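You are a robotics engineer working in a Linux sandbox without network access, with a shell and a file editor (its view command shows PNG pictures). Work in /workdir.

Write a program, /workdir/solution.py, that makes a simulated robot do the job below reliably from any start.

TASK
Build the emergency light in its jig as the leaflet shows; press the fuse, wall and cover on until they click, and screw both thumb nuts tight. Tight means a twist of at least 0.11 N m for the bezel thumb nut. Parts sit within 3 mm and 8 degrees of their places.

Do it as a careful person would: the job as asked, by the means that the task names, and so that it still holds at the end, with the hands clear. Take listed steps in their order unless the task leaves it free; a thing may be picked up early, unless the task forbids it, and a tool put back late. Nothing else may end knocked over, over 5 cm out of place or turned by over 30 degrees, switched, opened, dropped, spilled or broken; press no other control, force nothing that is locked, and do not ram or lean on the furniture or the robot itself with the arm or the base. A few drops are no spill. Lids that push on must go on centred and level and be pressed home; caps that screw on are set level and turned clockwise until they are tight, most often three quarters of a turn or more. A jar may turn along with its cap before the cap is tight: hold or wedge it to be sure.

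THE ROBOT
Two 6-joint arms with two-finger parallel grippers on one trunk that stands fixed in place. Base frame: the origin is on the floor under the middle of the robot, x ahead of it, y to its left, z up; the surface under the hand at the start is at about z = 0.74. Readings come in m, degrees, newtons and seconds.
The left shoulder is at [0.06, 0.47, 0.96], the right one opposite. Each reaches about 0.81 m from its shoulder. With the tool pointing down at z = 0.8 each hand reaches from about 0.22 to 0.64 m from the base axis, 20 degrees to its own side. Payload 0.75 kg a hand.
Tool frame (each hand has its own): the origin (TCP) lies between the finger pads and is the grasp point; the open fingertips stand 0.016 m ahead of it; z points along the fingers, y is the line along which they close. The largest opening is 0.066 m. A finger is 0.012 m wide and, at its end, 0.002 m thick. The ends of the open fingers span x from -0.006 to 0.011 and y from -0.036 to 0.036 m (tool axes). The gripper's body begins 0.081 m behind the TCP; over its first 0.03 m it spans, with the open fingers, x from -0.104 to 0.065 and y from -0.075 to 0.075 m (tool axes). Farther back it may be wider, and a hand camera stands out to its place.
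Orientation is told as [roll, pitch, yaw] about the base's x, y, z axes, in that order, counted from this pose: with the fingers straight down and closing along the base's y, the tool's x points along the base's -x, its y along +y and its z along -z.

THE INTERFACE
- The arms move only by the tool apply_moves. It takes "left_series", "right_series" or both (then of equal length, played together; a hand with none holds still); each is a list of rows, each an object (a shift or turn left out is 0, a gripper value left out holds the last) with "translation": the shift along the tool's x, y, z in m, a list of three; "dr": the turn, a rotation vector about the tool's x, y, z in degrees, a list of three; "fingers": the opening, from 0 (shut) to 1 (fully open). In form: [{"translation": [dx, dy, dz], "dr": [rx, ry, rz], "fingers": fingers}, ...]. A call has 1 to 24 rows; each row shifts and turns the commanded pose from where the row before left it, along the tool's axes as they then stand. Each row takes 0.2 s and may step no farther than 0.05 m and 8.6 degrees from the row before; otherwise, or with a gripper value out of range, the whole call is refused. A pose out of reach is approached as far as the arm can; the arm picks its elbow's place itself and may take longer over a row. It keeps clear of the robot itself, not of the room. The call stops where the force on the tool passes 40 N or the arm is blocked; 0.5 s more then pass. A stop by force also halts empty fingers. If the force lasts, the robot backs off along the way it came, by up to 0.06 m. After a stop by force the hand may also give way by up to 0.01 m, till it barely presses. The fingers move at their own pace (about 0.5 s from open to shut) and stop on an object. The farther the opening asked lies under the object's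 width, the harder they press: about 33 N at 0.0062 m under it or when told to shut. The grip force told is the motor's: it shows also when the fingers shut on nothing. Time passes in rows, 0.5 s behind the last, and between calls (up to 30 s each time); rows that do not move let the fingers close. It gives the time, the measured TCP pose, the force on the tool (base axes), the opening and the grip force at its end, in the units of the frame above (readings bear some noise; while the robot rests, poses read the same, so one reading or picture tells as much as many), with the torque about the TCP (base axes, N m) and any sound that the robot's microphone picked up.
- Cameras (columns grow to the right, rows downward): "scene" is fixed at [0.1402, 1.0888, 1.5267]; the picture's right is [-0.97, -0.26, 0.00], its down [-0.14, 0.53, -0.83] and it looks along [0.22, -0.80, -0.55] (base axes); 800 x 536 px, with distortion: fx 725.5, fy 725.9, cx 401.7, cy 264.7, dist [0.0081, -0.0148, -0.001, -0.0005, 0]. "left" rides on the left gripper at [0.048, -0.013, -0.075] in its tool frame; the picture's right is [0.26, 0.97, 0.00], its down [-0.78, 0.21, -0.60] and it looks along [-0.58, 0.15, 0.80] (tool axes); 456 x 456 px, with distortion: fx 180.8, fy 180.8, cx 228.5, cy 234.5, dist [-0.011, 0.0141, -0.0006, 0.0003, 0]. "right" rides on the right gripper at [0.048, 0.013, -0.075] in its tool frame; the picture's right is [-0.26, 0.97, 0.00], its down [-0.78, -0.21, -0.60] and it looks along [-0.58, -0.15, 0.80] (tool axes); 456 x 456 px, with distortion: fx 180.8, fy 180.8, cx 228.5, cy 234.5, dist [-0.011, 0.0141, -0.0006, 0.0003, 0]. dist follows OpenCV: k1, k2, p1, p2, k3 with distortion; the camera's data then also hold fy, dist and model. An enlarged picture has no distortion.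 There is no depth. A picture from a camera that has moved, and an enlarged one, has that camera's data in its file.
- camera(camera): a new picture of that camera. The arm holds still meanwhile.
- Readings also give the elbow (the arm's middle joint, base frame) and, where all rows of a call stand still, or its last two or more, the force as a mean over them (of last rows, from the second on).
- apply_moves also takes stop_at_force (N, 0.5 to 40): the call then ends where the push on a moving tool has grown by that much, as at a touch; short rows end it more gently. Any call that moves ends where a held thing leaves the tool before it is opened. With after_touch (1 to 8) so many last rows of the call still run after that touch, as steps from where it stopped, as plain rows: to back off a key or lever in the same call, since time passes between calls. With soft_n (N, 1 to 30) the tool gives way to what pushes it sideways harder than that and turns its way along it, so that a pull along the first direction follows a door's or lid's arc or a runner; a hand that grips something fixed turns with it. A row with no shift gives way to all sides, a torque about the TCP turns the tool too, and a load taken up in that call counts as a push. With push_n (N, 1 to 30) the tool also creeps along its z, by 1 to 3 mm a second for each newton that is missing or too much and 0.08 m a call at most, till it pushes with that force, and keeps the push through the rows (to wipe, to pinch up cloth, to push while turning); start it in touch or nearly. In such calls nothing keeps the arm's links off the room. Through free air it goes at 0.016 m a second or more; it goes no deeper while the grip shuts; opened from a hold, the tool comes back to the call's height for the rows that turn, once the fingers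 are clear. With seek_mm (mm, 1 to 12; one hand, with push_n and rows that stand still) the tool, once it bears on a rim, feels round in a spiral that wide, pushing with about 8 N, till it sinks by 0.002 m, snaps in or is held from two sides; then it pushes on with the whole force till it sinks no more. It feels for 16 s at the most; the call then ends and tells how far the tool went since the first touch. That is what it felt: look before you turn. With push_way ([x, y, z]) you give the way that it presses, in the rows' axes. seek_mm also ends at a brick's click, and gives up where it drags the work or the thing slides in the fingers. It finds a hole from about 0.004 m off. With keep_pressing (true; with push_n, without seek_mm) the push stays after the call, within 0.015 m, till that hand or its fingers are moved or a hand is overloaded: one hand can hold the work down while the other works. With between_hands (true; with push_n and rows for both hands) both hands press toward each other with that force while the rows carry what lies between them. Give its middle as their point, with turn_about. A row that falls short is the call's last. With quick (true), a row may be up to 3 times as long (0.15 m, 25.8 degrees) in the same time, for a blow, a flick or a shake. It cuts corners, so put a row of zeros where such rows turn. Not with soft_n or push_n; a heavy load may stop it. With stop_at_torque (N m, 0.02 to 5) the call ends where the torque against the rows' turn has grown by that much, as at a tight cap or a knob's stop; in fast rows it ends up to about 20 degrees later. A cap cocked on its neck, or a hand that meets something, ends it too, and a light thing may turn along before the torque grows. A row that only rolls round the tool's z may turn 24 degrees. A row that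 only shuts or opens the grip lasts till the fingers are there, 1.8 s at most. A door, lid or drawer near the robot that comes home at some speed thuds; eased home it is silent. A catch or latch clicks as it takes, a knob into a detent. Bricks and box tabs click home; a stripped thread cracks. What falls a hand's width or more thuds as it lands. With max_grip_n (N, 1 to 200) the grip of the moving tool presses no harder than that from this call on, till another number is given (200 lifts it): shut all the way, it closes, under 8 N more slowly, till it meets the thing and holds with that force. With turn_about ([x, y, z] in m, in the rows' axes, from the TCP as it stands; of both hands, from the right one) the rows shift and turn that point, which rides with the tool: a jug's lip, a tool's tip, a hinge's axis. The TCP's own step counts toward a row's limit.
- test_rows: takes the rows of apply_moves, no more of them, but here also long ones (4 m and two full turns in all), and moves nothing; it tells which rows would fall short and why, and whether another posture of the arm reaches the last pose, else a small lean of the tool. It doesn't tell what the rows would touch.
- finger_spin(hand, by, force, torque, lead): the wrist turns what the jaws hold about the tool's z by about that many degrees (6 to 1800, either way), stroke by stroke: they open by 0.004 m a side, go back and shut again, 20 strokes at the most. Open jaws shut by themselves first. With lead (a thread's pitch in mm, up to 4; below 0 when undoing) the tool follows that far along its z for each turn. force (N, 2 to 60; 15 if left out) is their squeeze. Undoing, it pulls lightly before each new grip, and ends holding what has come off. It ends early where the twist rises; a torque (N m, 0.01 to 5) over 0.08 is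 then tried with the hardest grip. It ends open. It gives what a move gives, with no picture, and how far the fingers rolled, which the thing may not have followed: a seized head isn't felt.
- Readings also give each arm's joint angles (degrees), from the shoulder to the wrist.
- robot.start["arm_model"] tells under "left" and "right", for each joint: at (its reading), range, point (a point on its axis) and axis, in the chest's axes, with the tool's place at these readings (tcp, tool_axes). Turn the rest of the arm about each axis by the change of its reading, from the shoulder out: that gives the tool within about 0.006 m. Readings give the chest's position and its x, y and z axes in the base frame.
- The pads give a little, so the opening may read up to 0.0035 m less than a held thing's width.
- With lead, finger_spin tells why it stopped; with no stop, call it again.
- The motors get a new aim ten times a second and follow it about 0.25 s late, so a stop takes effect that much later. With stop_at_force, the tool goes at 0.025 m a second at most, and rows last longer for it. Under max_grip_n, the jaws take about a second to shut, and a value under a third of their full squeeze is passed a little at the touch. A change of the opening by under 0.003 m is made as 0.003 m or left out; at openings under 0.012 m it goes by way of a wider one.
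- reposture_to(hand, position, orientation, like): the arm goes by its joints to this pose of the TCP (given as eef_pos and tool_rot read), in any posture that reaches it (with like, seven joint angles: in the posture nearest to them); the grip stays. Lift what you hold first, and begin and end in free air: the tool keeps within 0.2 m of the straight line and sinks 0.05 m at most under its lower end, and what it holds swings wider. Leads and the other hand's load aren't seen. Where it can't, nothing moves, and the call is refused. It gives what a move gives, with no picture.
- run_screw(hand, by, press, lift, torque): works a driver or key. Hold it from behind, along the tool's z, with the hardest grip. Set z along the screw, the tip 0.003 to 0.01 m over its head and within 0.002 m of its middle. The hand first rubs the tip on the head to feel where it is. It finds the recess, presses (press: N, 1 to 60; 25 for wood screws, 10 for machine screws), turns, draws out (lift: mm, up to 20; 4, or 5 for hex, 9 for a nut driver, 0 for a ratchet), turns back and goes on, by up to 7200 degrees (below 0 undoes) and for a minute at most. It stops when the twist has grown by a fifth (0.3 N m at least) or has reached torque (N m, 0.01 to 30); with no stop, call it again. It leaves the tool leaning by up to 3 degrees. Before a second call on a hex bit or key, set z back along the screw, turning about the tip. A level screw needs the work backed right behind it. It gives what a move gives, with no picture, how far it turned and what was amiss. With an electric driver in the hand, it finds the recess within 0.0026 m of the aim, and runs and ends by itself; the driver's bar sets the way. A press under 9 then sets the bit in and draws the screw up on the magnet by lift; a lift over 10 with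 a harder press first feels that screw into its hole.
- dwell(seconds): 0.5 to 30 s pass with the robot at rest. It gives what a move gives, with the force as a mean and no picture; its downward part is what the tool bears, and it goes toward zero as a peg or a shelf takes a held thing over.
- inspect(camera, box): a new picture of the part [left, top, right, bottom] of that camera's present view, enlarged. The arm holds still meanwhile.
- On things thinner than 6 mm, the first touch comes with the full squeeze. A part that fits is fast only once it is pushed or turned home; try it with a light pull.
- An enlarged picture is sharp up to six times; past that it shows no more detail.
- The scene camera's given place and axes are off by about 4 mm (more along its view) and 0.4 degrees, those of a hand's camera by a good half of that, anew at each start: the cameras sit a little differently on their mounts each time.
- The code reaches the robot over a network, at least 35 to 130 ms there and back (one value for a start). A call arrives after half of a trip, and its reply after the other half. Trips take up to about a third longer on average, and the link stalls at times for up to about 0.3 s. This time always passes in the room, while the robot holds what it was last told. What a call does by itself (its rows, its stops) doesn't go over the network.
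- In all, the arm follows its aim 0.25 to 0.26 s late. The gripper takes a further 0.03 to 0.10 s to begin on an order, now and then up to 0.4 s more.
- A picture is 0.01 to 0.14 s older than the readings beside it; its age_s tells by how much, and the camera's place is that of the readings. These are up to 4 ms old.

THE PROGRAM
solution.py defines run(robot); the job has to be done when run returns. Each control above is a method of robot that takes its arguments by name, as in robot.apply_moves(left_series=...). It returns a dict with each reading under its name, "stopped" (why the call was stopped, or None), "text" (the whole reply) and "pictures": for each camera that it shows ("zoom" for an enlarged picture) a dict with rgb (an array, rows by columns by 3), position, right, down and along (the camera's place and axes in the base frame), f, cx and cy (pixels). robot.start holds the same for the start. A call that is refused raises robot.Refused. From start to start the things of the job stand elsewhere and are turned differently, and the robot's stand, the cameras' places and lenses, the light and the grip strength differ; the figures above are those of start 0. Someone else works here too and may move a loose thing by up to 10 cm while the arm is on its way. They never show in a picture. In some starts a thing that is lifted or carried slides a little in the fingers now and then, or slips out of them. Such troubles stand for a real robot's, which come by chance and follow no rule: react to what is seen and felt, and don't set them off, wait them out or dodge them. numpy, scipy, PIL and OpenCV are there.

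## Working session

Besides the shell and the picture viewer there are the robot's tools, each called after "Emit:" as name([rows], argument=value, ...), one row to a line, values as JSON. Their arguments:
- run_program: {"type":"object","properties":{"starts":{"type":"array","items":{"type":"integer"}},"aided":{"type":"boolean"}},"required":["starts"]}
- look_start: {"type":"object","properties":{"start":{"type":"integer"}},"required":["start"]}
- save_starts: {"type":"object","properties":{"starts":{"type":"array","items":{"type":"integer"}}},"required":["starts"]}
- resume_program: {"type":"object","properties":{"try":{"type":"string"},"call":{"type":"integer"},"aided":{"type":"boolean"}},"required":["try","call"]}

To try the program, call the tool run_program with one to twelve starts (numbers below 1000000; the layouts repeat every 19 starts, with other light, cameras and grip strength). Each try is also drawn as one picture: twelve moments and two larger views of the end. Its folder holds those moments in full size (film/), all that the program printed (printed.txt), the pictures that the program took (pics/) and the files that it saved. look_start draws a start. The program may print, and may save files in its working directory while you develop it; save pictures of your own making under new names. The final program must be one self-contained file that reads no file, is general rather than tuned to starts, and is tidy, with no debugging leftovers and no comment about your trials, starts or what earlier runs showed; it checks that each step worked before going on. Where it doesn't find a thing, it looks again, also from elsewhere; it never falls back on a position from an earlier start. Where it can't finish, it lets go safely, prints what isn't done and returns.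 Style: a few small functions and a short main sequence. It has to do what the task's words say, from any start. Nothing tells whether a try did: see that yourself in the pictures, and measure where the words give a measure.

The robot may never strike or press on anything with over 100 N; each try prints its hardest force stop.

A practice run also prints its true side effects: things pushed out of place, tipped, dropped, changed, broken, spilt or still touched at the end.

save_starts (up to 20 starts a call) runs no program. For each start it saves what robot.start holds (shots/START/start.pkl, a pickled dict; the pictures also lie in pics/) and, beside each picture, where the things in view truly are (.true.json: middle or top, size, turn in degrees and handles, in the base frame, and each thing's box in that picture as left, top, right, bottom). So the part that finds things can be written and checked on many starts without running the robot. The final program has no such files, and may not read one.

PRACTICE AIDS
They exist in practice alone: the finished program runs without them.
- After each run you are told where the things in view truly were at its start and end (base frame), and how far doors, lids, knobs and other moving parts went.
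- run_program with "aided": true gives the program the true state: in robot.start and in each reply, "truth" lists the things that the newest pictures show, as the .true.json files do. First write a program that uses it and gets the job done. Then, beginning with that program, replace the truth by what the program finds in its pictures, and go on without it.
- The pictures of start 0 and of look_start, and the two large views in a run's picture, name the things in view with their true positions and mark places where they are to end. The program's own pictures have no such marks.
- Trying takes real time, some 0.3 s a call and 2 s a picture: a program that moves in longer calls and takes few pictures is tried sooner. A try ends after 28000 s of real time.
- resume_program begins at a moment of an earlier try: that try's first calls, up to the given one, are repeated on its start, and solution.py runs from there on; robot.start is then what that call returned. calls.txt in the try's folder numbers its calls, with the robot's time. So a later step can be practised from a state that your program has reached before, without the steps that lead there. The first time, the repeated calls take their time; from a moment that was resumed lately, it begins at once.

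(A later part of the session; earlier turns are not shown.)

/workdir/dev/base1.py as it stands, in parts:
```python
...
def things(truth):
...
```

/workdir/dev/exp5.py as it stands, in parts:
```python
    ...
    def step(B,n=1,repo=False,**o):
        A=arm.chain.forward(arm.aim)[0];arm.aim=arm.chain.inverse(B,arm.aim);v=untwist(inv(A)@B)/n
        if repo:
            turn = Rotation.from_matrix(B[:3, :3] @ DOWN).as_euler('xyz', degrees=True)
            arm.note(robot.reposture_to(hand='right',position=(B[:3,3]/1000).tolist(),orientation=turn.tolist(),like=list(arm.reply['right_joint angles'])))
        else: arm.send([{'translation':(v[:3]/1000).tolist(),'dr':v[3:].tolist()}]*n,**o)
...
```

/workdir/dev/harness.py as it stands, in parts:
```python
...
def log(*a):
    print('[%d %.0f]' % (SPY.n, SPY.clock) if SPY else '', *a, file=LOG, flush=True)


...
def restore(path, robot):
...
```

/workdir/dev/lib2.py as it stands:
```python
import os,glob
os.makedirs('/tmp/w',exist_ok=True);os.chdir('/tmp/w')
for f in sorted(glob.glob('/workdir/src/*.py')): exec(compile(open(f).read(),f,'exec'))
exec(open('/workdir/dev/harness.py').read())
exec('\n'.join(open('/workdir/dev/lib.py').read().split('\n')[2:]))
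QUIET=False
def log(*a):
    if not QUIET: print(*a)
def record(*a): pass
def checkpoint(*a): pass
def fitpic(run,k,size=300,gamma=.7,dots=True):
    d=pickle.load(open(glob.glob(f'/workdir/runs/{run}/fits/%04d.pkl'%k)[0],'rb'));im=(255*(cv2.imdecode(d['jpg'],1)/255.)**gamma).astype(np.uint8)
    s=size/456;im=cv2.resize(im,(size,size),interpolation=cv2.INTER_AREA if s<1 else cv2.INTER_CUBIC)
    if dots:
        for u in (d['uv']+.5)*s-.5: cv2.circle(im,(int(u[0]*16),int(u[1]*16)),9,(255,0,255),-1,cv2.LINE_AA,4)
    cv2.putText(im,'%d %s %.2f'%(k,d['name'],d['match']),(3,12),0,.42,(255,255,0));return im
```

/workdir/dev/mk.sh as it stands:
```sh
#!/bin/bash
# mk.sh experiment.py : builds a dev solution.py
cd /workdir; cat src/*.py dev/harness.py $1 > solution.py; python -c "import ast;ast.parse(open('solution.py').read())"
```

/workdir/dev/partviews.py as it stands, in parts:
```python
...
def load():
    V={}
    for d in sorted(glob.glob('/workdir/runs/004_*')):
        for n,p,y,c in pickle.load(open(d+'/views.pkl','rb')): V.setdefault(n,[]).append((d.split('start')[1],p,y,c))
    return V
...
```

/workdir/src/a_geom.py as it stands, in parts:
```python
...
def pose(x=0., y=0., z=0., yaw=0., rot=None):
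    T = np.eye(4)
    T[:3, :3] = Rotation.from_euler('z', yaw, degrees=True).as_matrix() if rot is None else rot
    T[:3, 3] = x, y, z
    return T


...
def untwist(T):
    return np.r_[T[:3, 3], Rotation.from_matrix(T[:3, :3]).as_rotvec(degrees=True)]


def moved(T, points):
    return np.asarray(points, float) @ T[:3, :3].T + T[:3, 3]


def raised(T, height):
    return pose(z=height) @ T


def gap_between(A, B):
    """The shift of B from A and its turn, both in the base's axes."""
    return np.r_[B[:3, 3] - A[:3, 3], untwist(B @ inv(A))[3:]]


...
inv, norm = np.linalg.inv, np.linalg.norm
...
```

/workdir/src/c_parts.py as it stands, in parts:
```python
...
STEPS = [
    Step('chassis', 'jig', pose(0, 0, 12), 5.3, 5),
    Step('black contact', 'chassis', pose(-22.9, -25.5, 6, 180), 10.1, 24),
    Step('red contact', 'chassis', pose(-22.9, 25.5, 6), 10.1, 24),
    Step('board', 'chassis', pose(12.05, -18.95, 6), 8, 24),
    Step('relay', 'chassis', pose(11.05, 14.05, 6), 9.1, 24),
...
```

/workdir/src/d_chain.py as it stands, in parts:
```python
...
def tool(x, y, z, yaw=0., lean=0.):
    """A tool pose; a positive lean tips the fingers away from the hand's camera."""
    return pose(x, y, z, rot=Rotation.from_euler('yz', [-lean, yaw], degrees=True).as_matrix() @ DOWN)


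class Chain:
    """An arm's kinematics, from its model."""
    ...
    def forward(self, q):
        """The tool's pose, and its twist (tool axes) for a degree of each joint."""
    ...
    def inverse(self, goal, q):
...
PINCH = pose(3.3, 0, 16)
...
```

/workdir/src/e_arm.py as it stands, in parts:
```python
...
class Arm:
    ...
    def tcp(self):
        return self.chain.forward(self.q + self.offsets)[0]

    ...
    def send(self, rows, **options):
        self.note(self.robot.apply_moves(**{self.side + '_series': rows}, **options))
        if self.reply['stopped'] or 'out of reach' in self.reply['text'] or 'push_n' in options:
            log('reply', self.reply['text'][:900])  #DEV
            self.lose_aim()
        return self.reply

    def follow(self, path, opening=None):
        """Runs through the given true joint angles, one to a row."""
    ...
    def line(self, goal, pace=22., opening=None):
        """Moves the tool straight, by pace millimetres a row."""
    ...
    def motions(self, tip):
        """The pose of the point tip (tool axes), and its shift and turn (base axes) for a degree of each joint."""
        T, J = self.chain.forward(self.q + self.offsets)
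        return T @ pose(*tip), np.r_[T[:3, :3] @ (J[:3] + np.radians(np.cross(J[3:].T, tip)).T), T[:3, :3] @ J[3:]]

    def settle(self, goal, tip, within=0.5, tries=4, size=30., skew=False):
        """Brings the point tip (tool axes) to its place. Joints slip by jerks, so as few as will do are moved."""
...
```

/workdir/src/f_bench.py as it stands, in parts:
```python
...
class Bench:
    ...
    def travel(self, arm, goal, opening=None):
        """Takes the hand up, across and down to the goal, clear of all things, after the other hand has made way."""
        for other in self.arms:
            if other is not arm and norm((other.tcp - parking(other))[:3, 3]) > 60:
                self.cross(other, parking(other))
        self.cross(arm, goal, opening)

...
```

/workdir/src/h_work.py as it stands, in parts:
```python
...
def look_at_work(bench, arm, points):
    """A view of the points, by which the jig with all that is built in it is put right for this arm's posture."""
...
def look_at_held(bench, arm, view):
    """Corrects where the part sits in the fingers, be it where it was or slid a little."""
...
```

```bash
cd /workdir && grep -h "RES\|Trace\|Error\|TEXT" runs/018_start0/log.txt | sort -s -k4,4 | cut -c1-200
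```

```text
[141 197] RES 0 0 pre [-0.72 -1.13  6.54] mid [ 0.86  0.83 -0.28] end [ 1.76  2.38  9.49  0.94 -0.09 -0.23] FAIL
[155 216] RES 0 0 pre [-2.27 -4.57  4.39] mid [1.53 1.28 3.74] end [ 3.04  3.97 10.22  1.22 -0.54 -0.38] FAIL
[168 233] RES 0 0 pre [ 1.77  0.93 11.23] mid [ 1.02 -0.34  0.3 ] end [ 2.5   4.64 10.3   1.03 -0.36 -0.48] FAIL
[189 258] RES 0 0 pre [-0.47 -0.74  7.74] mid [-0.28  0.3  -0.74] end [ 1.87  2.31  9.49  1.15  0.27 -0.66] FAIL
[208 282] RES 0 0 pre [ 2.26 -1.46  9.48] mid [ 0.22  0.71 -0.75] end [ 1.4   2.36  8.96  0.94  0.19 -0.51] FAIL
[225 304] RES 0 0 pre [ 0.77 -2.68  6.51] mid [-0.73  0.38 -1.23] end [-0.03  1.23  0.37  0.22 -0.11  0.09] OK
[245 328] RES 0 0 pre [ 0.89 -1.38  9.41] mid [-0.73 -0.26 -1.6 ] end [-0.27  0.53 -0.3   0.1   0.02  0.11] OK
[265 353] RES 0 0 pre [ 1.14 -1.02  7.09] mid [-1.18 -0.45 -2.  ] end [-0.57  0.63 -0.46  0.49 -0.09  0.05] OK
[285 378] RES 0 0 pre [ 1.95 -0.12  9.33] mid [ 1.25 -0.54  0.93] end [ 0.84  1.48  7.77  0.7   0.08 -0.34] FAIL
[307 404] RES 0 0 pre [ 0.58  0.93 12.15] mid [-0.97 -0.44 -2.52] end [-0.27  0.52  0.38  0.13 -0.06 -0.16] OK
[327 428] RES 0 0 pre [ 0.6   0.31 10.  ] mid [1.34 1.31 0.73] end [ 2.53  3.61 10.22  1.22 -0.29 -0.26] FAIL
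[345 451] RES 0 0 pre [ 1.32 -2.17  8.16] mid [-0.25  0.2  -1.6 ] end [-0.02  0.71  0.68  0.12 -0.32  0.29] OK
[146 203] RES 1 1 pre [ 0.16 -0.55  5.68] mid [-0.04  0.2  -1.31] end [ 0.21  1.41  0.22  0.44 -0.07  0.06] OK
[160 222] RES 1 1 pre [0.12 0.58 2.09] mid [-0.92  0.06 -3.13] end [-0.17  0.79  0.28  0.14 -0.22 -0.03] OK
[176 243] RES 1 4 pre [0.91 0.73 3.78] mid [-0.23  0.15 -1.13] end [ 1.1   1.74  8.66  0.75  0.   -0.38] FAIL
[196 267] RES 1 3 pre [0.19 0.35 2.54] mid [-0.53  0.54 -1.15] end [ 0.72  1.42  8.74  0.75  0.29 -0.46] FAIL
[213 288] RES 1 1 pre [ 0.4  -0.34  3.43] mid [-0.8   0.11 -1.14] end [-0.28  1.01  0.48  0.32 -0.2   0.34] OK
[231 311] RES 1 2 pre [-0.46  0.22  1.16] mid [-0.32  0.3  -1.24] end [-0.06  1.29  0.39  0.43  0.05  0.19] OK
[253 338] RES 1 4 pre [2.13 1.52 8.35] mid [0.09 0.91 1.12] end [-0.32  0.59 -0.28  0.3   0.1   0.06] OK
[273 362] RES 1 4 pre [1.09 0.49 4.34] mid [-0.02  0.24 -1.49] end [ 1.1   1.93  7.8   0.91  0.15 -0.49] FAIL
[293 387] RES 1 4 pre [ 0.78 -0.41  1.99] mid [-0.34  0.73 -1.2 ] end [-0.81  0.29 -0.42 -0.1   0.03  0.41] OK
[315 413] RES 1 4 pre [-0.36  0.26  4.58] mid [ 1.04 -0.37  1.08] end [ 1.93  2.56  9.16  0.74 -0.   -0.5 ] FAIL
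[333 436] RES 1 2 pre [-0.05  0.5   5.16] mid [0.77 1.51 0.09] end [ 1.45  2.36  8.9   1.13 -0.03 -0.41] FAIL
[352 459] RES 1 3 pre [-0.41  0.32  3.29] mid [-1.47 -0.18 -3.63] end [-0.54  0.46  0.57  0.03  0.03 -0.21] OK
[151 210] RES 2 1 pre [1.21 1.49 4.98] mid [1.15 1.5  0.28] end [ 1.77  2.37  9.36  0.66  0.18 -0.58] FAIL
[164 227] RES 2 0 pre [1.46 1.16 7.42] mid [1.11 0.69 0.9 ] end [-0.44  0.56  0.21  0.36  0.29 -0.14] OK
[183 251] RES 2 3 pre [0.6  1.25 4.18] mid [0.78 1.69 0.4 ] end [ 0.83  1.91  8.75  0.58  0.45 -0.23] FAIL
[204 276] RES 2 4 pre [ 1.58 -0.01  2.11] mid [ 0.3   0.07 -1.08] end [-0.01  1.16  0.08  0.25  0.41 -0.11] OK
[221 298] RES 2 4 pre [-0.81  0.07  1.34] mid [1.19 0.59 0.26] end [ 1.36  2.59  9.45  0.84  0.2  -0.21] FAIL
[239 321] RES 2 4 pre [-1.26  0.43  4.75] mid [-2.19 -0.96 -0.3 ] end [-0.18  0.86  0.48  0.25  0.41 -0.41] OK
[261 347] RES 2 4 pre [2.25 1.74 3.85] mid [ 0.77  1.25 -0.7 ] end [ 1.96  2.53  8.91  0.92  0.32 -0.38] FAIL
[281 371] RES 2 4 pre [0.58 1.56 3.6 ] mid [-0.09  0.12  0.58] end [-0.06  1.04 -0.6   0.12  0.28 -0.04] OK
[301 396] RES 2 4 pre [1.1  2.   4.33] mid [-1.63 -0.37 -1.75] end [ 0.09  1.04 -0.26  0.51  0.26 -0.14] OK
[323 422] RES 2 4 pre [-0.44 -0.69  2.64] mid [-1.18 -1.12  0.12] end [ 0.36  1.45  0.32  0.44  0.18 -0.2 ] OK
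[341 445] RES 2 4 pre [0.41 0.53 1.75] mid [ 0.01  0.29 -0.47] end [ 1.31  1.7   9.05  0.65  0.26 -0.44] FAIL
[358 467] RES 2 2 pre [0.34 0.52 2.87] mid [ 0.73 -0.98  0.12] end [-0.4   0.81  0.29  0.24  0.19  0.2 ] OK
```

```bash
cd /workdir && cat > dev/exp9.py <<'E'
LIMIT=560
def dev_run(robot):
    bench,_,_=restore('/workdir/runs/009_start0/ck_held_black_contact.pkl',robot)
    arm=[a for a in bench.arms if a.held][0];thing=arm.held;step=STEPS[1]
    seat=lambda h=0: raised(bench.things[step.base].pose @ step.seat, h)
    goal=lambda h: seat(h) @ inv(thing.in_hand)
    def look():
        points = np.r_[moved(arm.tcp @ thing.in_hand, thing.corners), moved(seat(step.entry), thing.corners * [1, 1, 0])]
        look_at_held(bench, arm, look_at_work(bench, arm, points))
    bench.travel(arm, goal(step.drop + 22));look()
    tip=thing.in_hand[:3,3];E=step.entry
    arm.line(goal(E+12));look()
    off=lambda: gap_between(seat(E),arm.tcp@thing.in_hand)
    def work(h0,h1,r,turns,n):
        path=[arm.q+arm.offsets]
        for t in np.arange(1,n+1)/n:
            a=2*np.pi*turns*t;rr=r*min(1,(1-t)*4)
            path.append(arm.chain.inverse(pose(rr*np.cos(a),rr*np.sin(a))@goal(E+h0+(h1-h0)*min(1,1.5*t)),path[-1]))
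        arm.follow(path[1:])
    for rep in range(10):
      for pol in (3,4,5):
        arm.line(goal(E+16));arm.line(goal(E+5),10);tr=[]
        if pol<5:
            arm.settle(goal(E+3),tip,.7,1,15);arm.line(goal(E-3),4)
        else: work(3,-5,1.2,2,16)
        for k in range(6):
            o=off();tr.append(o[:3].round(1).tolist())
            if o[2]<-3: break
            work(o[2],o[2]-3,0 if pol==4 else 1.2,1,3 if pol==4 else 8)
        arm.line(goal(-3),4)
        end=gap_between(seat(),arm.tcp@thing.in_hand)
        log('RES',pol,tr,'end',end[:3],'OK' if end[2]<5 else 'FAIL')
      if rep%3==2: arm.line(goal(E+10));look()
E
dev/mk.sh dev/exp9.py
```

```text
(no output)
```

Emit:
resume_program(try="009_start0", call=131)

```text
start 0: the program ran to its end; ended at 504 s after 216 calls; force stops 0; side effects: el minus is still touched; picture: runs/019_start0/film.png
truly, at the start (base frame, m): light chassis middle [0.346, 0.35, 0.759], turned -90.0 degrees; heat sink middle [0.335, 0.009, 0.75], turned -120.0 degrees; lamp lens middle [0.412, 0.204, 0.75], turned -90.0 degrees; reflector cup middle [0.49, 0.236, 0.756], turned -90.0 degrees; led module middle [0.639, 0.294, 0.748], turned 173.0 degrees; reflector cup middle [0.575, -0.04, 0.752], turned 43.0 degrees; led module middle [0.549, 0.195, 0.752], turned 0.0 degrees; lens bezel middle [0.538, -0.22, 0.75], turned -84.0 degrees; red battery contact middle [0.376, -0.154, 0.763], turned -84.0 degrees; black battery contact middle [0.308, -0.161, 0.763], turned -84.0 degrees; changeover relay middle [0.321, -0.217, 0.762], turned -84.0 degrees; charger board middle [0.384, -0.21, 0.757], turned -84.0 degrees; capacitor middle [0.327, -0.274, 0.757], turned -84.0 degrees;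 switch panel middle [0.46, -0.165, 0.761], turned -84.0 degrees; housing wall middle [0.454, 0.35, 0.772], turned -90.0 degrees; lamp cover middle [0.562, 0.35, 0.785], turned -90.0 degrees
truly, at the end (base frame, m): light chassis middle [0.472, 0.018, 0.767], turned -89.0 degrees; heat sink middle [0.335, 0.009, 0.75], turned -120.0 degrees; lamp lens middle [0.412, 0.204, 0.75], turned -90.0 degrees; reflector cup middle [0.49, 0.236, 0.756], turned -90.0 degrees; led module middle [0.639, 0.294, 0.748], turned 173.0 degrees; reflector cup middle [0.575, -0.04, 0.752], turned 43.0 degrees; led module middle [0.549, 0.195, 0.752], turned 0.0 degrees; black battery contact middle [0.452, 0.041, 0.777], turned 91.0 degrees; changeover relay middle [0.321, -0.217, 0.762], turned -84.0 degrees; charger board middle [0.384, -0.211, 0.757], turned -84.0 degrees; capacitor middle [0.327, -0.274, 0.757], turned -84.0 degrees; housing wall middle [0.454, 0.35, 0.772], turned -90.0 degrees; lamp cover middle [0.562, 0.35, 0.785], turned -90.0 degrees; cartridge fuse middle [0.332, -0.326, 0.756], turned -84.0 degrees; bezel thumb nut middle [0.393, -0.271, 0.754], turned -84.0 degrees; light jig middle [0.472, 0.018, 0.749], turned -88.0 degrees
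END calls 347 clock 503.7 real 279 cpu 3
```

```bash
cd /workdir && grep -h "RES\|Trace\|Error\|TEXT" runs/019_start0/log.txt | sort -s -k4,4 | cut -c1-230; grep held runs/019_start0/log.txt | grep fit
```

```text
[143 199] RES 3 [[-1.2, 0.1, -1.6], [-0.2, 0.8, -6.9]] end [-0.33  0.89  0.12] OK
[161 228] RES 3 [[0.3, 1.0, -0.1], [0.3, 1.4, -1.3], [-0.2, 1.2, -1.6], [-0.3, 1.1, -1.7], [-1.0, -0.1, -9.9]] end [-0.09  0.85  0.1 ] OK
[188 270] RES 3 [[1.2, 1.2, 0.2], [1.3, 1.5, 0.1], [0.9, 0.5, 0.0], [1.4, 1.6, -0.0], [-2.6, -1.7, -9.9]] end [-1.22 -0.68 -0.02] OK
[213 306] RES 3 [[-0.3, 0.1, -3.0], [-0.0, 1.2, -2.3], [0.0, 1.0, -2.5], [0.4, 0.7, -3.2]] end [1.03 1.52 6.93] FAIL
[230 330] RES 3 [[0.9, 0.2, -1.7], [-0.9, 0.3, -3.1]] end [0.72 1.12 6.89] FAIL
[246 355] RES 3 [[2.4, 2.0, 2.6], [-1.3, -0.2, -3.0], [-0.8, -0.2, -6.1]] end [-0.69  0.59 -1.56] OK
[266 382] RES 3 [[0.8, 0.3, -0.2], [-1.0, -0.0, -5.1]] end [-0.32  1.01  0.06] OK
[291 422] RES 3 [[-1.9, -0.8, -2.3], [-1.2, 0.4, -6.1]] end [-0.04  1.3   3.28] OK
[314 457] RES 3 [[1.4, -1.0, 0.2], [1.3, 0.2, 0.2], [1.6, 1.9, 0.2], [-2.3, -1.1, -9.5]] end [-1.31  0.21  0.33] OK
[337 488] RES 3 [[-0.7, 0.4, -2.1], [-0.8, -0.0, -6.7]] end [-0.49  0.39 -0.62] OK
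[148 205] RES 4 [[-0.8, -0.3, -4.1]] end [-1.04  0.26  0.  ] OK
[172 241] RES 4 [[1.5, 1.9, 2.5], [1.2, 1.6, 0.3], [-0.1, 0.7, -1.2], [0.3, 0.9, -1.3], [0.3, 0.9, -1.3], [0.4, 0.8, -1.5]] end [1.54 2.03 8.3 ] FAIL
[199 284] RES 4 [[0.7, 0.7, 0.3], [1.4, 1.8, 0.2], [1.1, 1.5, 0.2], [0.6, 0.5, 0.1], [0.8, 0.6, 0.1], [0.9, 0.8, -0.0]] end [2.11 2.95 9.99] FAIL
[220 314] RES 4 [[-0.4, 1.0, 1.2], [-1.2, 0.5, -2.0], [-0.7, -0.7, -5.6]] end [-0.74  0.41 -1.85] OK
[236 338] RES 4 [[1.1, 2.1, -0.5], [-1.1, -0.1, -5.5]] end [-0.43  0.48 -0.34] OK
[254 365] RES 4 [[-0.4, 1.0, -1.9], [0.8, 2.0, -1.6], [0.6, 1.9, -1.8], [-1.4, -0.6, -5.8]] end [-0.58  0.38 -1.55] OK
[275 393] RES 4 [[-0.0, 1.3, -1.3], [0.3, 1.4, -1.4], [0.2, 1.4, -1.4], [-0.0, 1.1, -1.6], [-1.3, -0.5, -9.6]] end [-0.4   0.68  0.44] OK
[302 436] RES 4 [[-0.9, -0.2, -1.4], [-0.8, -0.0, -1.5], [-0.6, 0.1, -1.5], [0.3, 1.0, -1.5], [0.7, 1.5, -1.5], [0.8, 1.6, -1.4]] end [2.25 2.71 8.85] FAIL
[325 470] RES 4 [[0.6, 0.9, 0.2], [1.0, 0.9, 0.1], [0.6, 0.4, 0.1], [1.4, 1.5, 0.2], [1.3, 1.6, 0.2], [1.3, 1.7, 0.2]] end [ 1.51  1.97 10.13] FAIL
[343 496] RES 4 [[1.2, 0.1, -0.1], [-1.1, -0.5, -3.9]] end [-0.28  0.61  0.67] OK
[152 213] RES 5 [[-1.0, 0.0, -5.2]] end [-0.48  0.53  0.11] OK
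[179 255] RES 5 [[2.2, -1.3, 0.2], [2.3, 0.5, -0.0], [1.7, 0.7, -0.2], [-1.3, -0.5, -9.5]] end [-1.24 -0.3   0.34] OK
[203 291] RES 5 [[-3.0, -2.6, -9.6]] end [-1.66 -1.17  0.08] OK
[224 322] RES 5 [[-1.3, -0.7, -7.7]] end [-0.81  0.13 -1.37] OK
[240 345] RES 5 [[-0.5, -0.3, -5.9]] end [-0.55  0.45 -1.28] OK
[258 372] RES 5 [[-1.8, -0.5, -3.3]] end [-0.37  0.86 -1.63] OK
[285 414] RES 5 [[-0.4, 0.7, -1.4], [-0.0, 1.1, -1.1], [0.3, 1.4, -1.3], [0.4, 1.5, -1.2], [0.5, 1.5, -1.4], [0.5, 1.5, -1.5]] end [-0.12  0.82  0.06] OK
[306 444] RES 5 [[-2.1, -1.0, -7.9]] end [-1.37 -0.5  -0.05] OK
[329 478] RES 5 [[-2.4, -1.3, -9.7]] end [-1.55 -0.31  0.34] OK
[347 504] RES 5 [[-0.6, 0.2, -3.3]] end [-0.12  0.68 -0.62] OK
[135 189]   fit#1 held black contact m=0.79 n=181 d=[ 0.39 -0.45 -0.27 -0.8  -0.56 -0.15]
[137 190]   fit#3 held black contact m=0.83 n=212 d=[ 0.09 -0.07 -0.1  -0.17 -0.01 -0.07]
[205 292]   fit#5 held black contact m=0.85 n=197 d=[ 0.14  0.5   0.13  0.65 -0.16  0.07]
[260 374]   fit#7 held black contact m=0.86 n=209 d=[ 0.27  0.03 -0.01  0.15 -0.36  0.07]
[331 479]   fit#9 held black contact m=0.83 n=178 d=[-0.31 -0.26 -0.01 -0.38  0.28  0.03]
```

```bash
cd /workdir && cat > dev/exp10.py <<'E'
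LIMIT=500
def dev_run(robot):
    bench,shots,_=restore('/workdir/runs/014_start0/ck_stock.pkl',robot)
    arm=bench.arms[1];D=[];rng=np.random.default_rng(1)
    def go(aims,**o):
        aims=[arm.aim]+list(aims);poses=[arm.chain.forward(q)[0] for q in aims];arm.aim=aims[-1]
        steps = [untwist(inv(A) @ B) for A, B in zip(poses, poses[1:])]
        arm.send([{'translation': (v[:3] / 1000).tolist(), 'dr': v[3:].tolist()} for v in steps]+[{}]*2,**o)
    for yaw,lean in [(50,25),(140,20)]:
        P=lambda h: tool(395,-55,741+h,yaw,lean)@inv(PINCH)
        bench.travel(arm,P(60),0);arm.line(P(10));arm.line(P(0),4)
        a0=arm.aim.copy();T,J=arm.motions(PINCH[:3,3]);K=np.array([100,120,100,30,25,8.])
        for F in [(0,0,0),(0,0,5),(0,0,10),(0,0,15),(0,0,20),(5,0,20),(-5,0,20),(0,5,20),(0,-5,20),(0,0,25),(4,4,25),(-4,-4,25),(4,-4,25),(-4,4,25),(0,0,15),(0,0,8),(0,0,0)]:
            tau=np.degrees(J[:3].T@(np.array(F)*[1,1,-1])/1000);a=a0+np.degrees(tau/K)
            go([arm.aim+(a-arm.aim)*t for t in (.33,.67,1)]);r=arm.reply
            D.append((yaw,F,arm.aim.copy(),arm.q.copy(),r['right_ft_force'],r['right_moment']))
            log(F,r['right_ft_force'],r['right_moment'],arm.aim-a0,gap_between(T,arm.motions(PINCH[:3,3])[0]))
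            if r['stopped']: break
        arm.line(P(60))
    pickle.dump((D,vars(arm.chain)),open('d.pkl','wb'))
E
dev/mk.sh dev/exp10.py
```

```text
(no output)
```

Emit:
resume_program(try="014_start0", call=92)

```text
start 0: the program ran to its end; ended at 136 s after 19 calls; force stops 2, the hardest at 44 N; side effects: none; picture: runs/020_start0/film.png
truly, at the start (base frame, m): light chassis middle [0.346, 0.35, 0.759], turned -90.0 degrees; heat sink middle [0.335, 0.009, 0.75], turned -120.0 degrees; lamp lens middle [0.412, 0.204, 0.75], turned -90.0 degrees; reflector cup middle [0.49, 0.236, 0.756], turned -90.0 degrees; led module middle [0.639, 0.294, 0.748], turned 173.0 degrees; reflector cup middle [0.575, -0.04, 0.752], turned 43.0 degrees; led module middle [0.549, 0.195, 0.752], turned 0.0 degrees; lens bezel middle [0.538, -0.22, 0.75], turned -84.0 degrees; red battery contact middle [0.376, -0.154, 0.763], turned -84.0 degrees; black battery contact middle [0.308, -0.161, 0.763], turned -84.0 degrees; changeover relay middle [0.321, -0.217, 0.762], turned -84.0 degrees; charger board middle [0.384, -0.21, 0.757], turned -84.0 degrees; capacitor middle [0.327, -0.274, 0.757], turned -84.0 degrees; switch panel middle [0.46, -0.165, 0.761], turned -84.0 degrees; housing wall middle [0.454, 0.35, 0.772], turned -90.0 degrees; lamp cover middle [0.562, 0.35, 0.785], turned -90.0 degrees
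truly, at the end (base frame, m): light chassis middle [0.346, 0.35, 0.759], turned -90.0 degrees; heat sink middle [0.335, 0.009, 0.75], turned -120.0 degrees; lamp lens middle [0.412, 0.204, 0.75], turned -90.0 degrees; reflector cup middle [0.49, 0.236, 0.756], turned -90.0 degrees; led module middle [0.639, 0.294, 0.748], turned 173.0 degrees; reflector cup middle [0.575, -0.04, 0.752], turned 43.0 degrees; led module middle [0.549, 0.195, 0.752], turned 0.0 degrees; lens bezel middle [0.538, -0.22, 0.75], turned -84.0 degrees; red battery contact middle [0.376, -0.154, 0.763], turned -84.0 degrees; black battery contact middle [0.308, -0.161, 0.763], turned -84.0 degrees; changeover relay middle [0.321, -0.217, 0.762], turned -84.0 degrees; charger board middle [0.384, -0.21, 0.757], turned -84.0 degrees; capacitor middle [0.327, -0.274, 0.757], turned -84.0 degrees; housing wall middle [0.454, 0.35, 0.772], turned -90.0 degrees; lamp cover middle [0.562, 0.35, 0.785], turned -90.0 degrees; cartridge fuse middle [0.332, -0.326, 0.756], turned -84.0 degrees
END calls 111 clock 136.4 real 16 cpu 1
```

```bash
cd /workdir && cut -c1-200 runs/020_start0/log.txt; cat > dev/an13.py <<'E'
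exec(open('/workdir/dev/lib2.py').read())
D,c=pickle.load(open('/workdir/runs/020_start0/d.pkl','rb'));ch=Chain.__new__(Chain);vars(ch).update(c)
for y in (50,140):
  X=[];Y=[]
  for yaw,_,aim,q,F,M in D:
    if yaw!=y: continue
    T,J=ch.forward(q);R=T[:3,:3]
    Y.append(-(np.degrees(J[:3].T@(R.T@F)/1000)+J[3:].T@(R.T@M)));X.append(np.radians(aim-q))
  X,Y=np.array(X),np.array(Y)
  for j in range(6): p=np.polyfit(X[:,j],Y[:,j],1);print(j+1,p,'res %.2f of %.2f'%(np.std(Y[:,j]-np.polyval(p,X[:,j])),np.std(Y[:,j])))
E
python dev/an13.py
```

```text
[97 114] (0, 0, 0) [-5.0, -8.7, 7.9] [-0.29, 0.25, -0.09] [0. 0. 0. 0. 0. 0.] [0.1 0.3 0.  0.  0.  0. ]
[98 115] (0, 0, 5) [-5.0, -7.7, 19.5] [0.07, -0.17, 0.09] [ 0.    1.27  0.85  0.01  1.01 -0.  ] [ 0.34  0.36 -0.1  -0.18 -0.2   0.17]
[99 117] (0, 0, 10) [0.0, -1.2, 24.5] [0.28, -0.18, -0.06] [ 0.    2.55  1.7   0.02  2.02 -0.  ] [ 0.41  0.21 -0.02 -0.33 -0.07  0.08]
[100 118] (0, 0, 15) [2.8, 3.8, 35.7] [0.26, -0.33, 0.03] [ 0.    3.82  2.56  0.03  3.03 -0.  ] [ 0.49  0.13 -0.12 -0.27  0.    0.12]
[101 120] TEXT apply_moves ['stops so far: 1, the hardest at 44 N', 'stopped in row 4 (right hand): the force on the tool passed its limit at 44 N (the readings are from after the stop); the commanded
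[101 120] reply clock: 119.6
left_eef_pos: [0.2926, 0.4244, 0.9849]
left_tool_rot: [0.3, 0.0, -0.8]
left_ft_force: [0.9, -0.4, 1.4]
left_moment: [0.07, 0.27, -0.04]
left_finger_gap: 0.0657
left_grip_force: 0.0
left_joint angles: [11.4, -21.1, 0.0, 125.9, -0.3, 75.3, 10.6]
left_elbow: [0.009, 0.4799, 1.2611]
right_eef_pos: [0.3895, -0.0562, 0.758]
right_tool_rot: [0.6, -24.5, 48.5]
right_ft_force: [-0.4, -1.1, 1.2]
right_moment: [-0.29, 0.1, 0.05]
right_finger_gap: 0.0
right_grip_force: 0.1
right_joint angles: [51.8, 39.4, 0.0, 96.2, -2.2, 19.9, 4.9]
right_elbow: [0.206, -0.284, 1.154]
right joints allow a turn about the tool's z of: [170.0, -180.0]
chest position: [0.0001, 0.0001, 0.9598]
chest axes: [[1.0, 0.0, 0.0], [0.0, 1.0, 0.0], [0.0, 0.0, 1.0]]
stops so far: 1, the hardest at 44 N
stopped in row 4 (right hand): the force on the tool passed its limit at 44 N (the readings are from after the stop);
[101 120] (0, 0, 20) [-0.4, -1.1, 1.2] [-0.29, 0.1, 0.05] [-0.1   0.14  0.5  -0.05  0.88 -0.01] [-0.02  0.2   0.18 -0.4   0.    0.18]
[102 121] TEXT apply_moves ['stops so far: 1, the hardest at 44 N']
[103 122] TEXT reposture_to ['stops so far: 1, the hardest at 44 N']
[104 126] TEXT apply_moves ['stops so far: 1, the hardest at 44 N']
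[105 127] TEXT apply_moves ['stops so far: 1, the hardest at 44 N']
[106 129] TEXT apply_moves ['stops so far: 1, the hardest at 44 N']
[107 130] TEXT apply_moves ['stops so far: 1, the hardest at 44 N']
[107 130] (0, 0, 0) [2.3, 0.8, 3.8] [-0.19, 0.09, 0.1] [0. 0. 0. 0. 0. 0.] [-0.04 -0.1  -0.2  -0.    0.14 -0.07]
[108 132] TEXT apply_moves ['stops so far: 1, the hardest at 44 N']
[108 132] (0, 0, 5) [5.4, 4.6, 16.6] [-0.21, 0.25, 0.14] [ 0.    1.27  0.73 -0.59 -0.22  0.  ] [ 0.19 -0.08 -0.29  0.07  0.08 -0.2 ]
[109 134] TEXT apply_moves ['stops so far: 1, the hardest at 44 N']
[109 134] (0, 0, 10) [0.4, 1.3, 27.7] [0.01, 0.1, -0.01] [ 0.    2.53  1.46 -1.18 -0.44  0.  ] [ 0.29 -0.08 -0.39  0.07  0.08 -0.2 ]
[110 135] TEXT apply_moves ['stops so far: 2, the hardest at 44 N', 'stopped in row 4 (right hand): the force on the tool passed its limit at 44 N (the readings are from after the stop); the commanded
[110 135] reply clock: 134.8
left_eef_pos: [0.2925, 0.4245, 0.9845]
left_tool_rot: [0.3, 0.0, -0.8]
left_ft_force: [0.5, 0.2, 0.7]
left_moment: [0.04, 0.09, -0.01]
left_finger_gap: 0.0657
left_grip_force: 0.1
left_joint angles: [11.3, -21.1, 0.0, 126.0, -0.3, 75.2, 10.6]
left_elbow: [0.008, 0.4799, 1.2611]
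right_eef_pos: [0.3939, -0.0536, 0.7574]
right_tool_rot: [0.2, -20.3, 138.9]
right_ft_force: [-0.2, 0.1, 2.3]
right_moment: [0.0, -0.23, 0.0]
right_finger_gap: 0.0002
right_grip_force: 0.8
right_joint angles: [43.9, 52.9, 0.0, 66.7, 22.5, 64.2, -105.7]
right_elbow: [0.2579, -0.2789, 1.093]
right joints allow a turn about the tool's z of: [280.0, -70.0]
chest position: [0.0, 0.0001, 0.9598]
chest axes: [[1.0, 0.0, 0.0001], [0.0, 1.0, 0.0], [-0.0001, 0.0, 1.0]]
stops so far: 2, the hardest at 44 N
stopped in row 4 (right hand): the force on the tool passed its limit at 44 N (the readings are from after 
[110 135] (0, 0, 15) [-0.2, 0.1, 2.3] [0.0, -0.23, 0.0] [-0.03  0.49  0.27  0.08 -0.07 -0.24] [ 0.07  0.04 -0.29  0.13  0.15 -0.2 ]
[111 136] TEXT apply_moves ['stops so far: 2, the hardest at 44 N']
1 [72.37  0.2 ] res 0.33 of 0.34
2 [294.18   1.58] res 0.98 of 7.40
3 [311.68   1.09] res 0.87 of 5.37
4 [6.51 0.11] res 0.06 of 0.07
5 [121.67  -0.73] res 0.27 of 2.04
6 [-4.01  0.03] res 0.08 of 0.08
1 [-1293.67     0.25] res 0.32 of 0.39
2 [316.28   3.91] res 1.63 of 5.57
3 [282.23   2.1 ] res 1.24 of 2.89
4 [89.44 -0.11] res 0.07 of 0.78
5 [105.97   0.43] res 0.32 of 0.40
6 [-13.5    0.05] res 0.02 of 0.03
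```

```bash
cd /workdir; ls; ls src dev runs; wc -l src/*.py dev/harness.py; cat dev/mk.sh
```

```text
dev
pics
runs
shots
solution.py
src
start0
dev:
an1.py
an10.py
an11.py
an12.py
an13.py
an2.pkl
an2.py
an3.py
an4.py
an5.py
an6.py
an7.py
an8.py
an9.py
base0.py
base1.py
bundle.py
exp1.py
exp10.py
exp2.py
exp3.py
exp4.py
exp5.py
exp6.py
exp7.py
exp8.py
exp9.py
fing.py
handobs.pkl
handobs.py
harness.py
jigs.py
layouts.pkl
leaf.py
lib.py
lib2.py
mk.sh
mont.py
params.pkl
partviews.py
pm.py
refine.py
t1.py
t2.py
t3.py
t5.py
t6.py
t7.py

runs:
002_start11
003_start11
004_start10
004_start13
004_start15
004_start17
004_start2
004_start7
005_start2
006_start1
006_start4
007_start0
007_start10
007_start15
007_start16
007_start7
007_start8
008_start0
009_start0
010_start0
011_start0
012_start0
013_start1
013_start2
013_start3
013_start4
013_start5
013_start6
013_start7
013_start8
013_start9
014_start0
014_start10
014_start11
014_start12
014_start13
014_start14
014_start15
014_start16
014_start17
014_start18
015_start0
016_start0
017_start0
018_start0
019_start0
020_start0

src:
a_geom.py
b_vision.py
c_parts.py
d_chain.py
e_arm.py
f_bench.py
g_plan.py
h_work.py
  127 src/a_geom.py
  245 src/b_vision.py
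  162 src/c_parts.py
  130 src/d_chain.py
  152 src/e_arm.py
  243 src/f_bench.py
   86 src/g_plan.py
  120 src/h_work.py
  119 dev/harness.py
 1384 total
#!/bin/bash
# mk.sh experiment.py : builds a dev solution.py
cd /workdir; cat src/*.py dev/harness.py $1 > solution.py; python -c "import ast;ast.parse(open('solution.py').read())"
```

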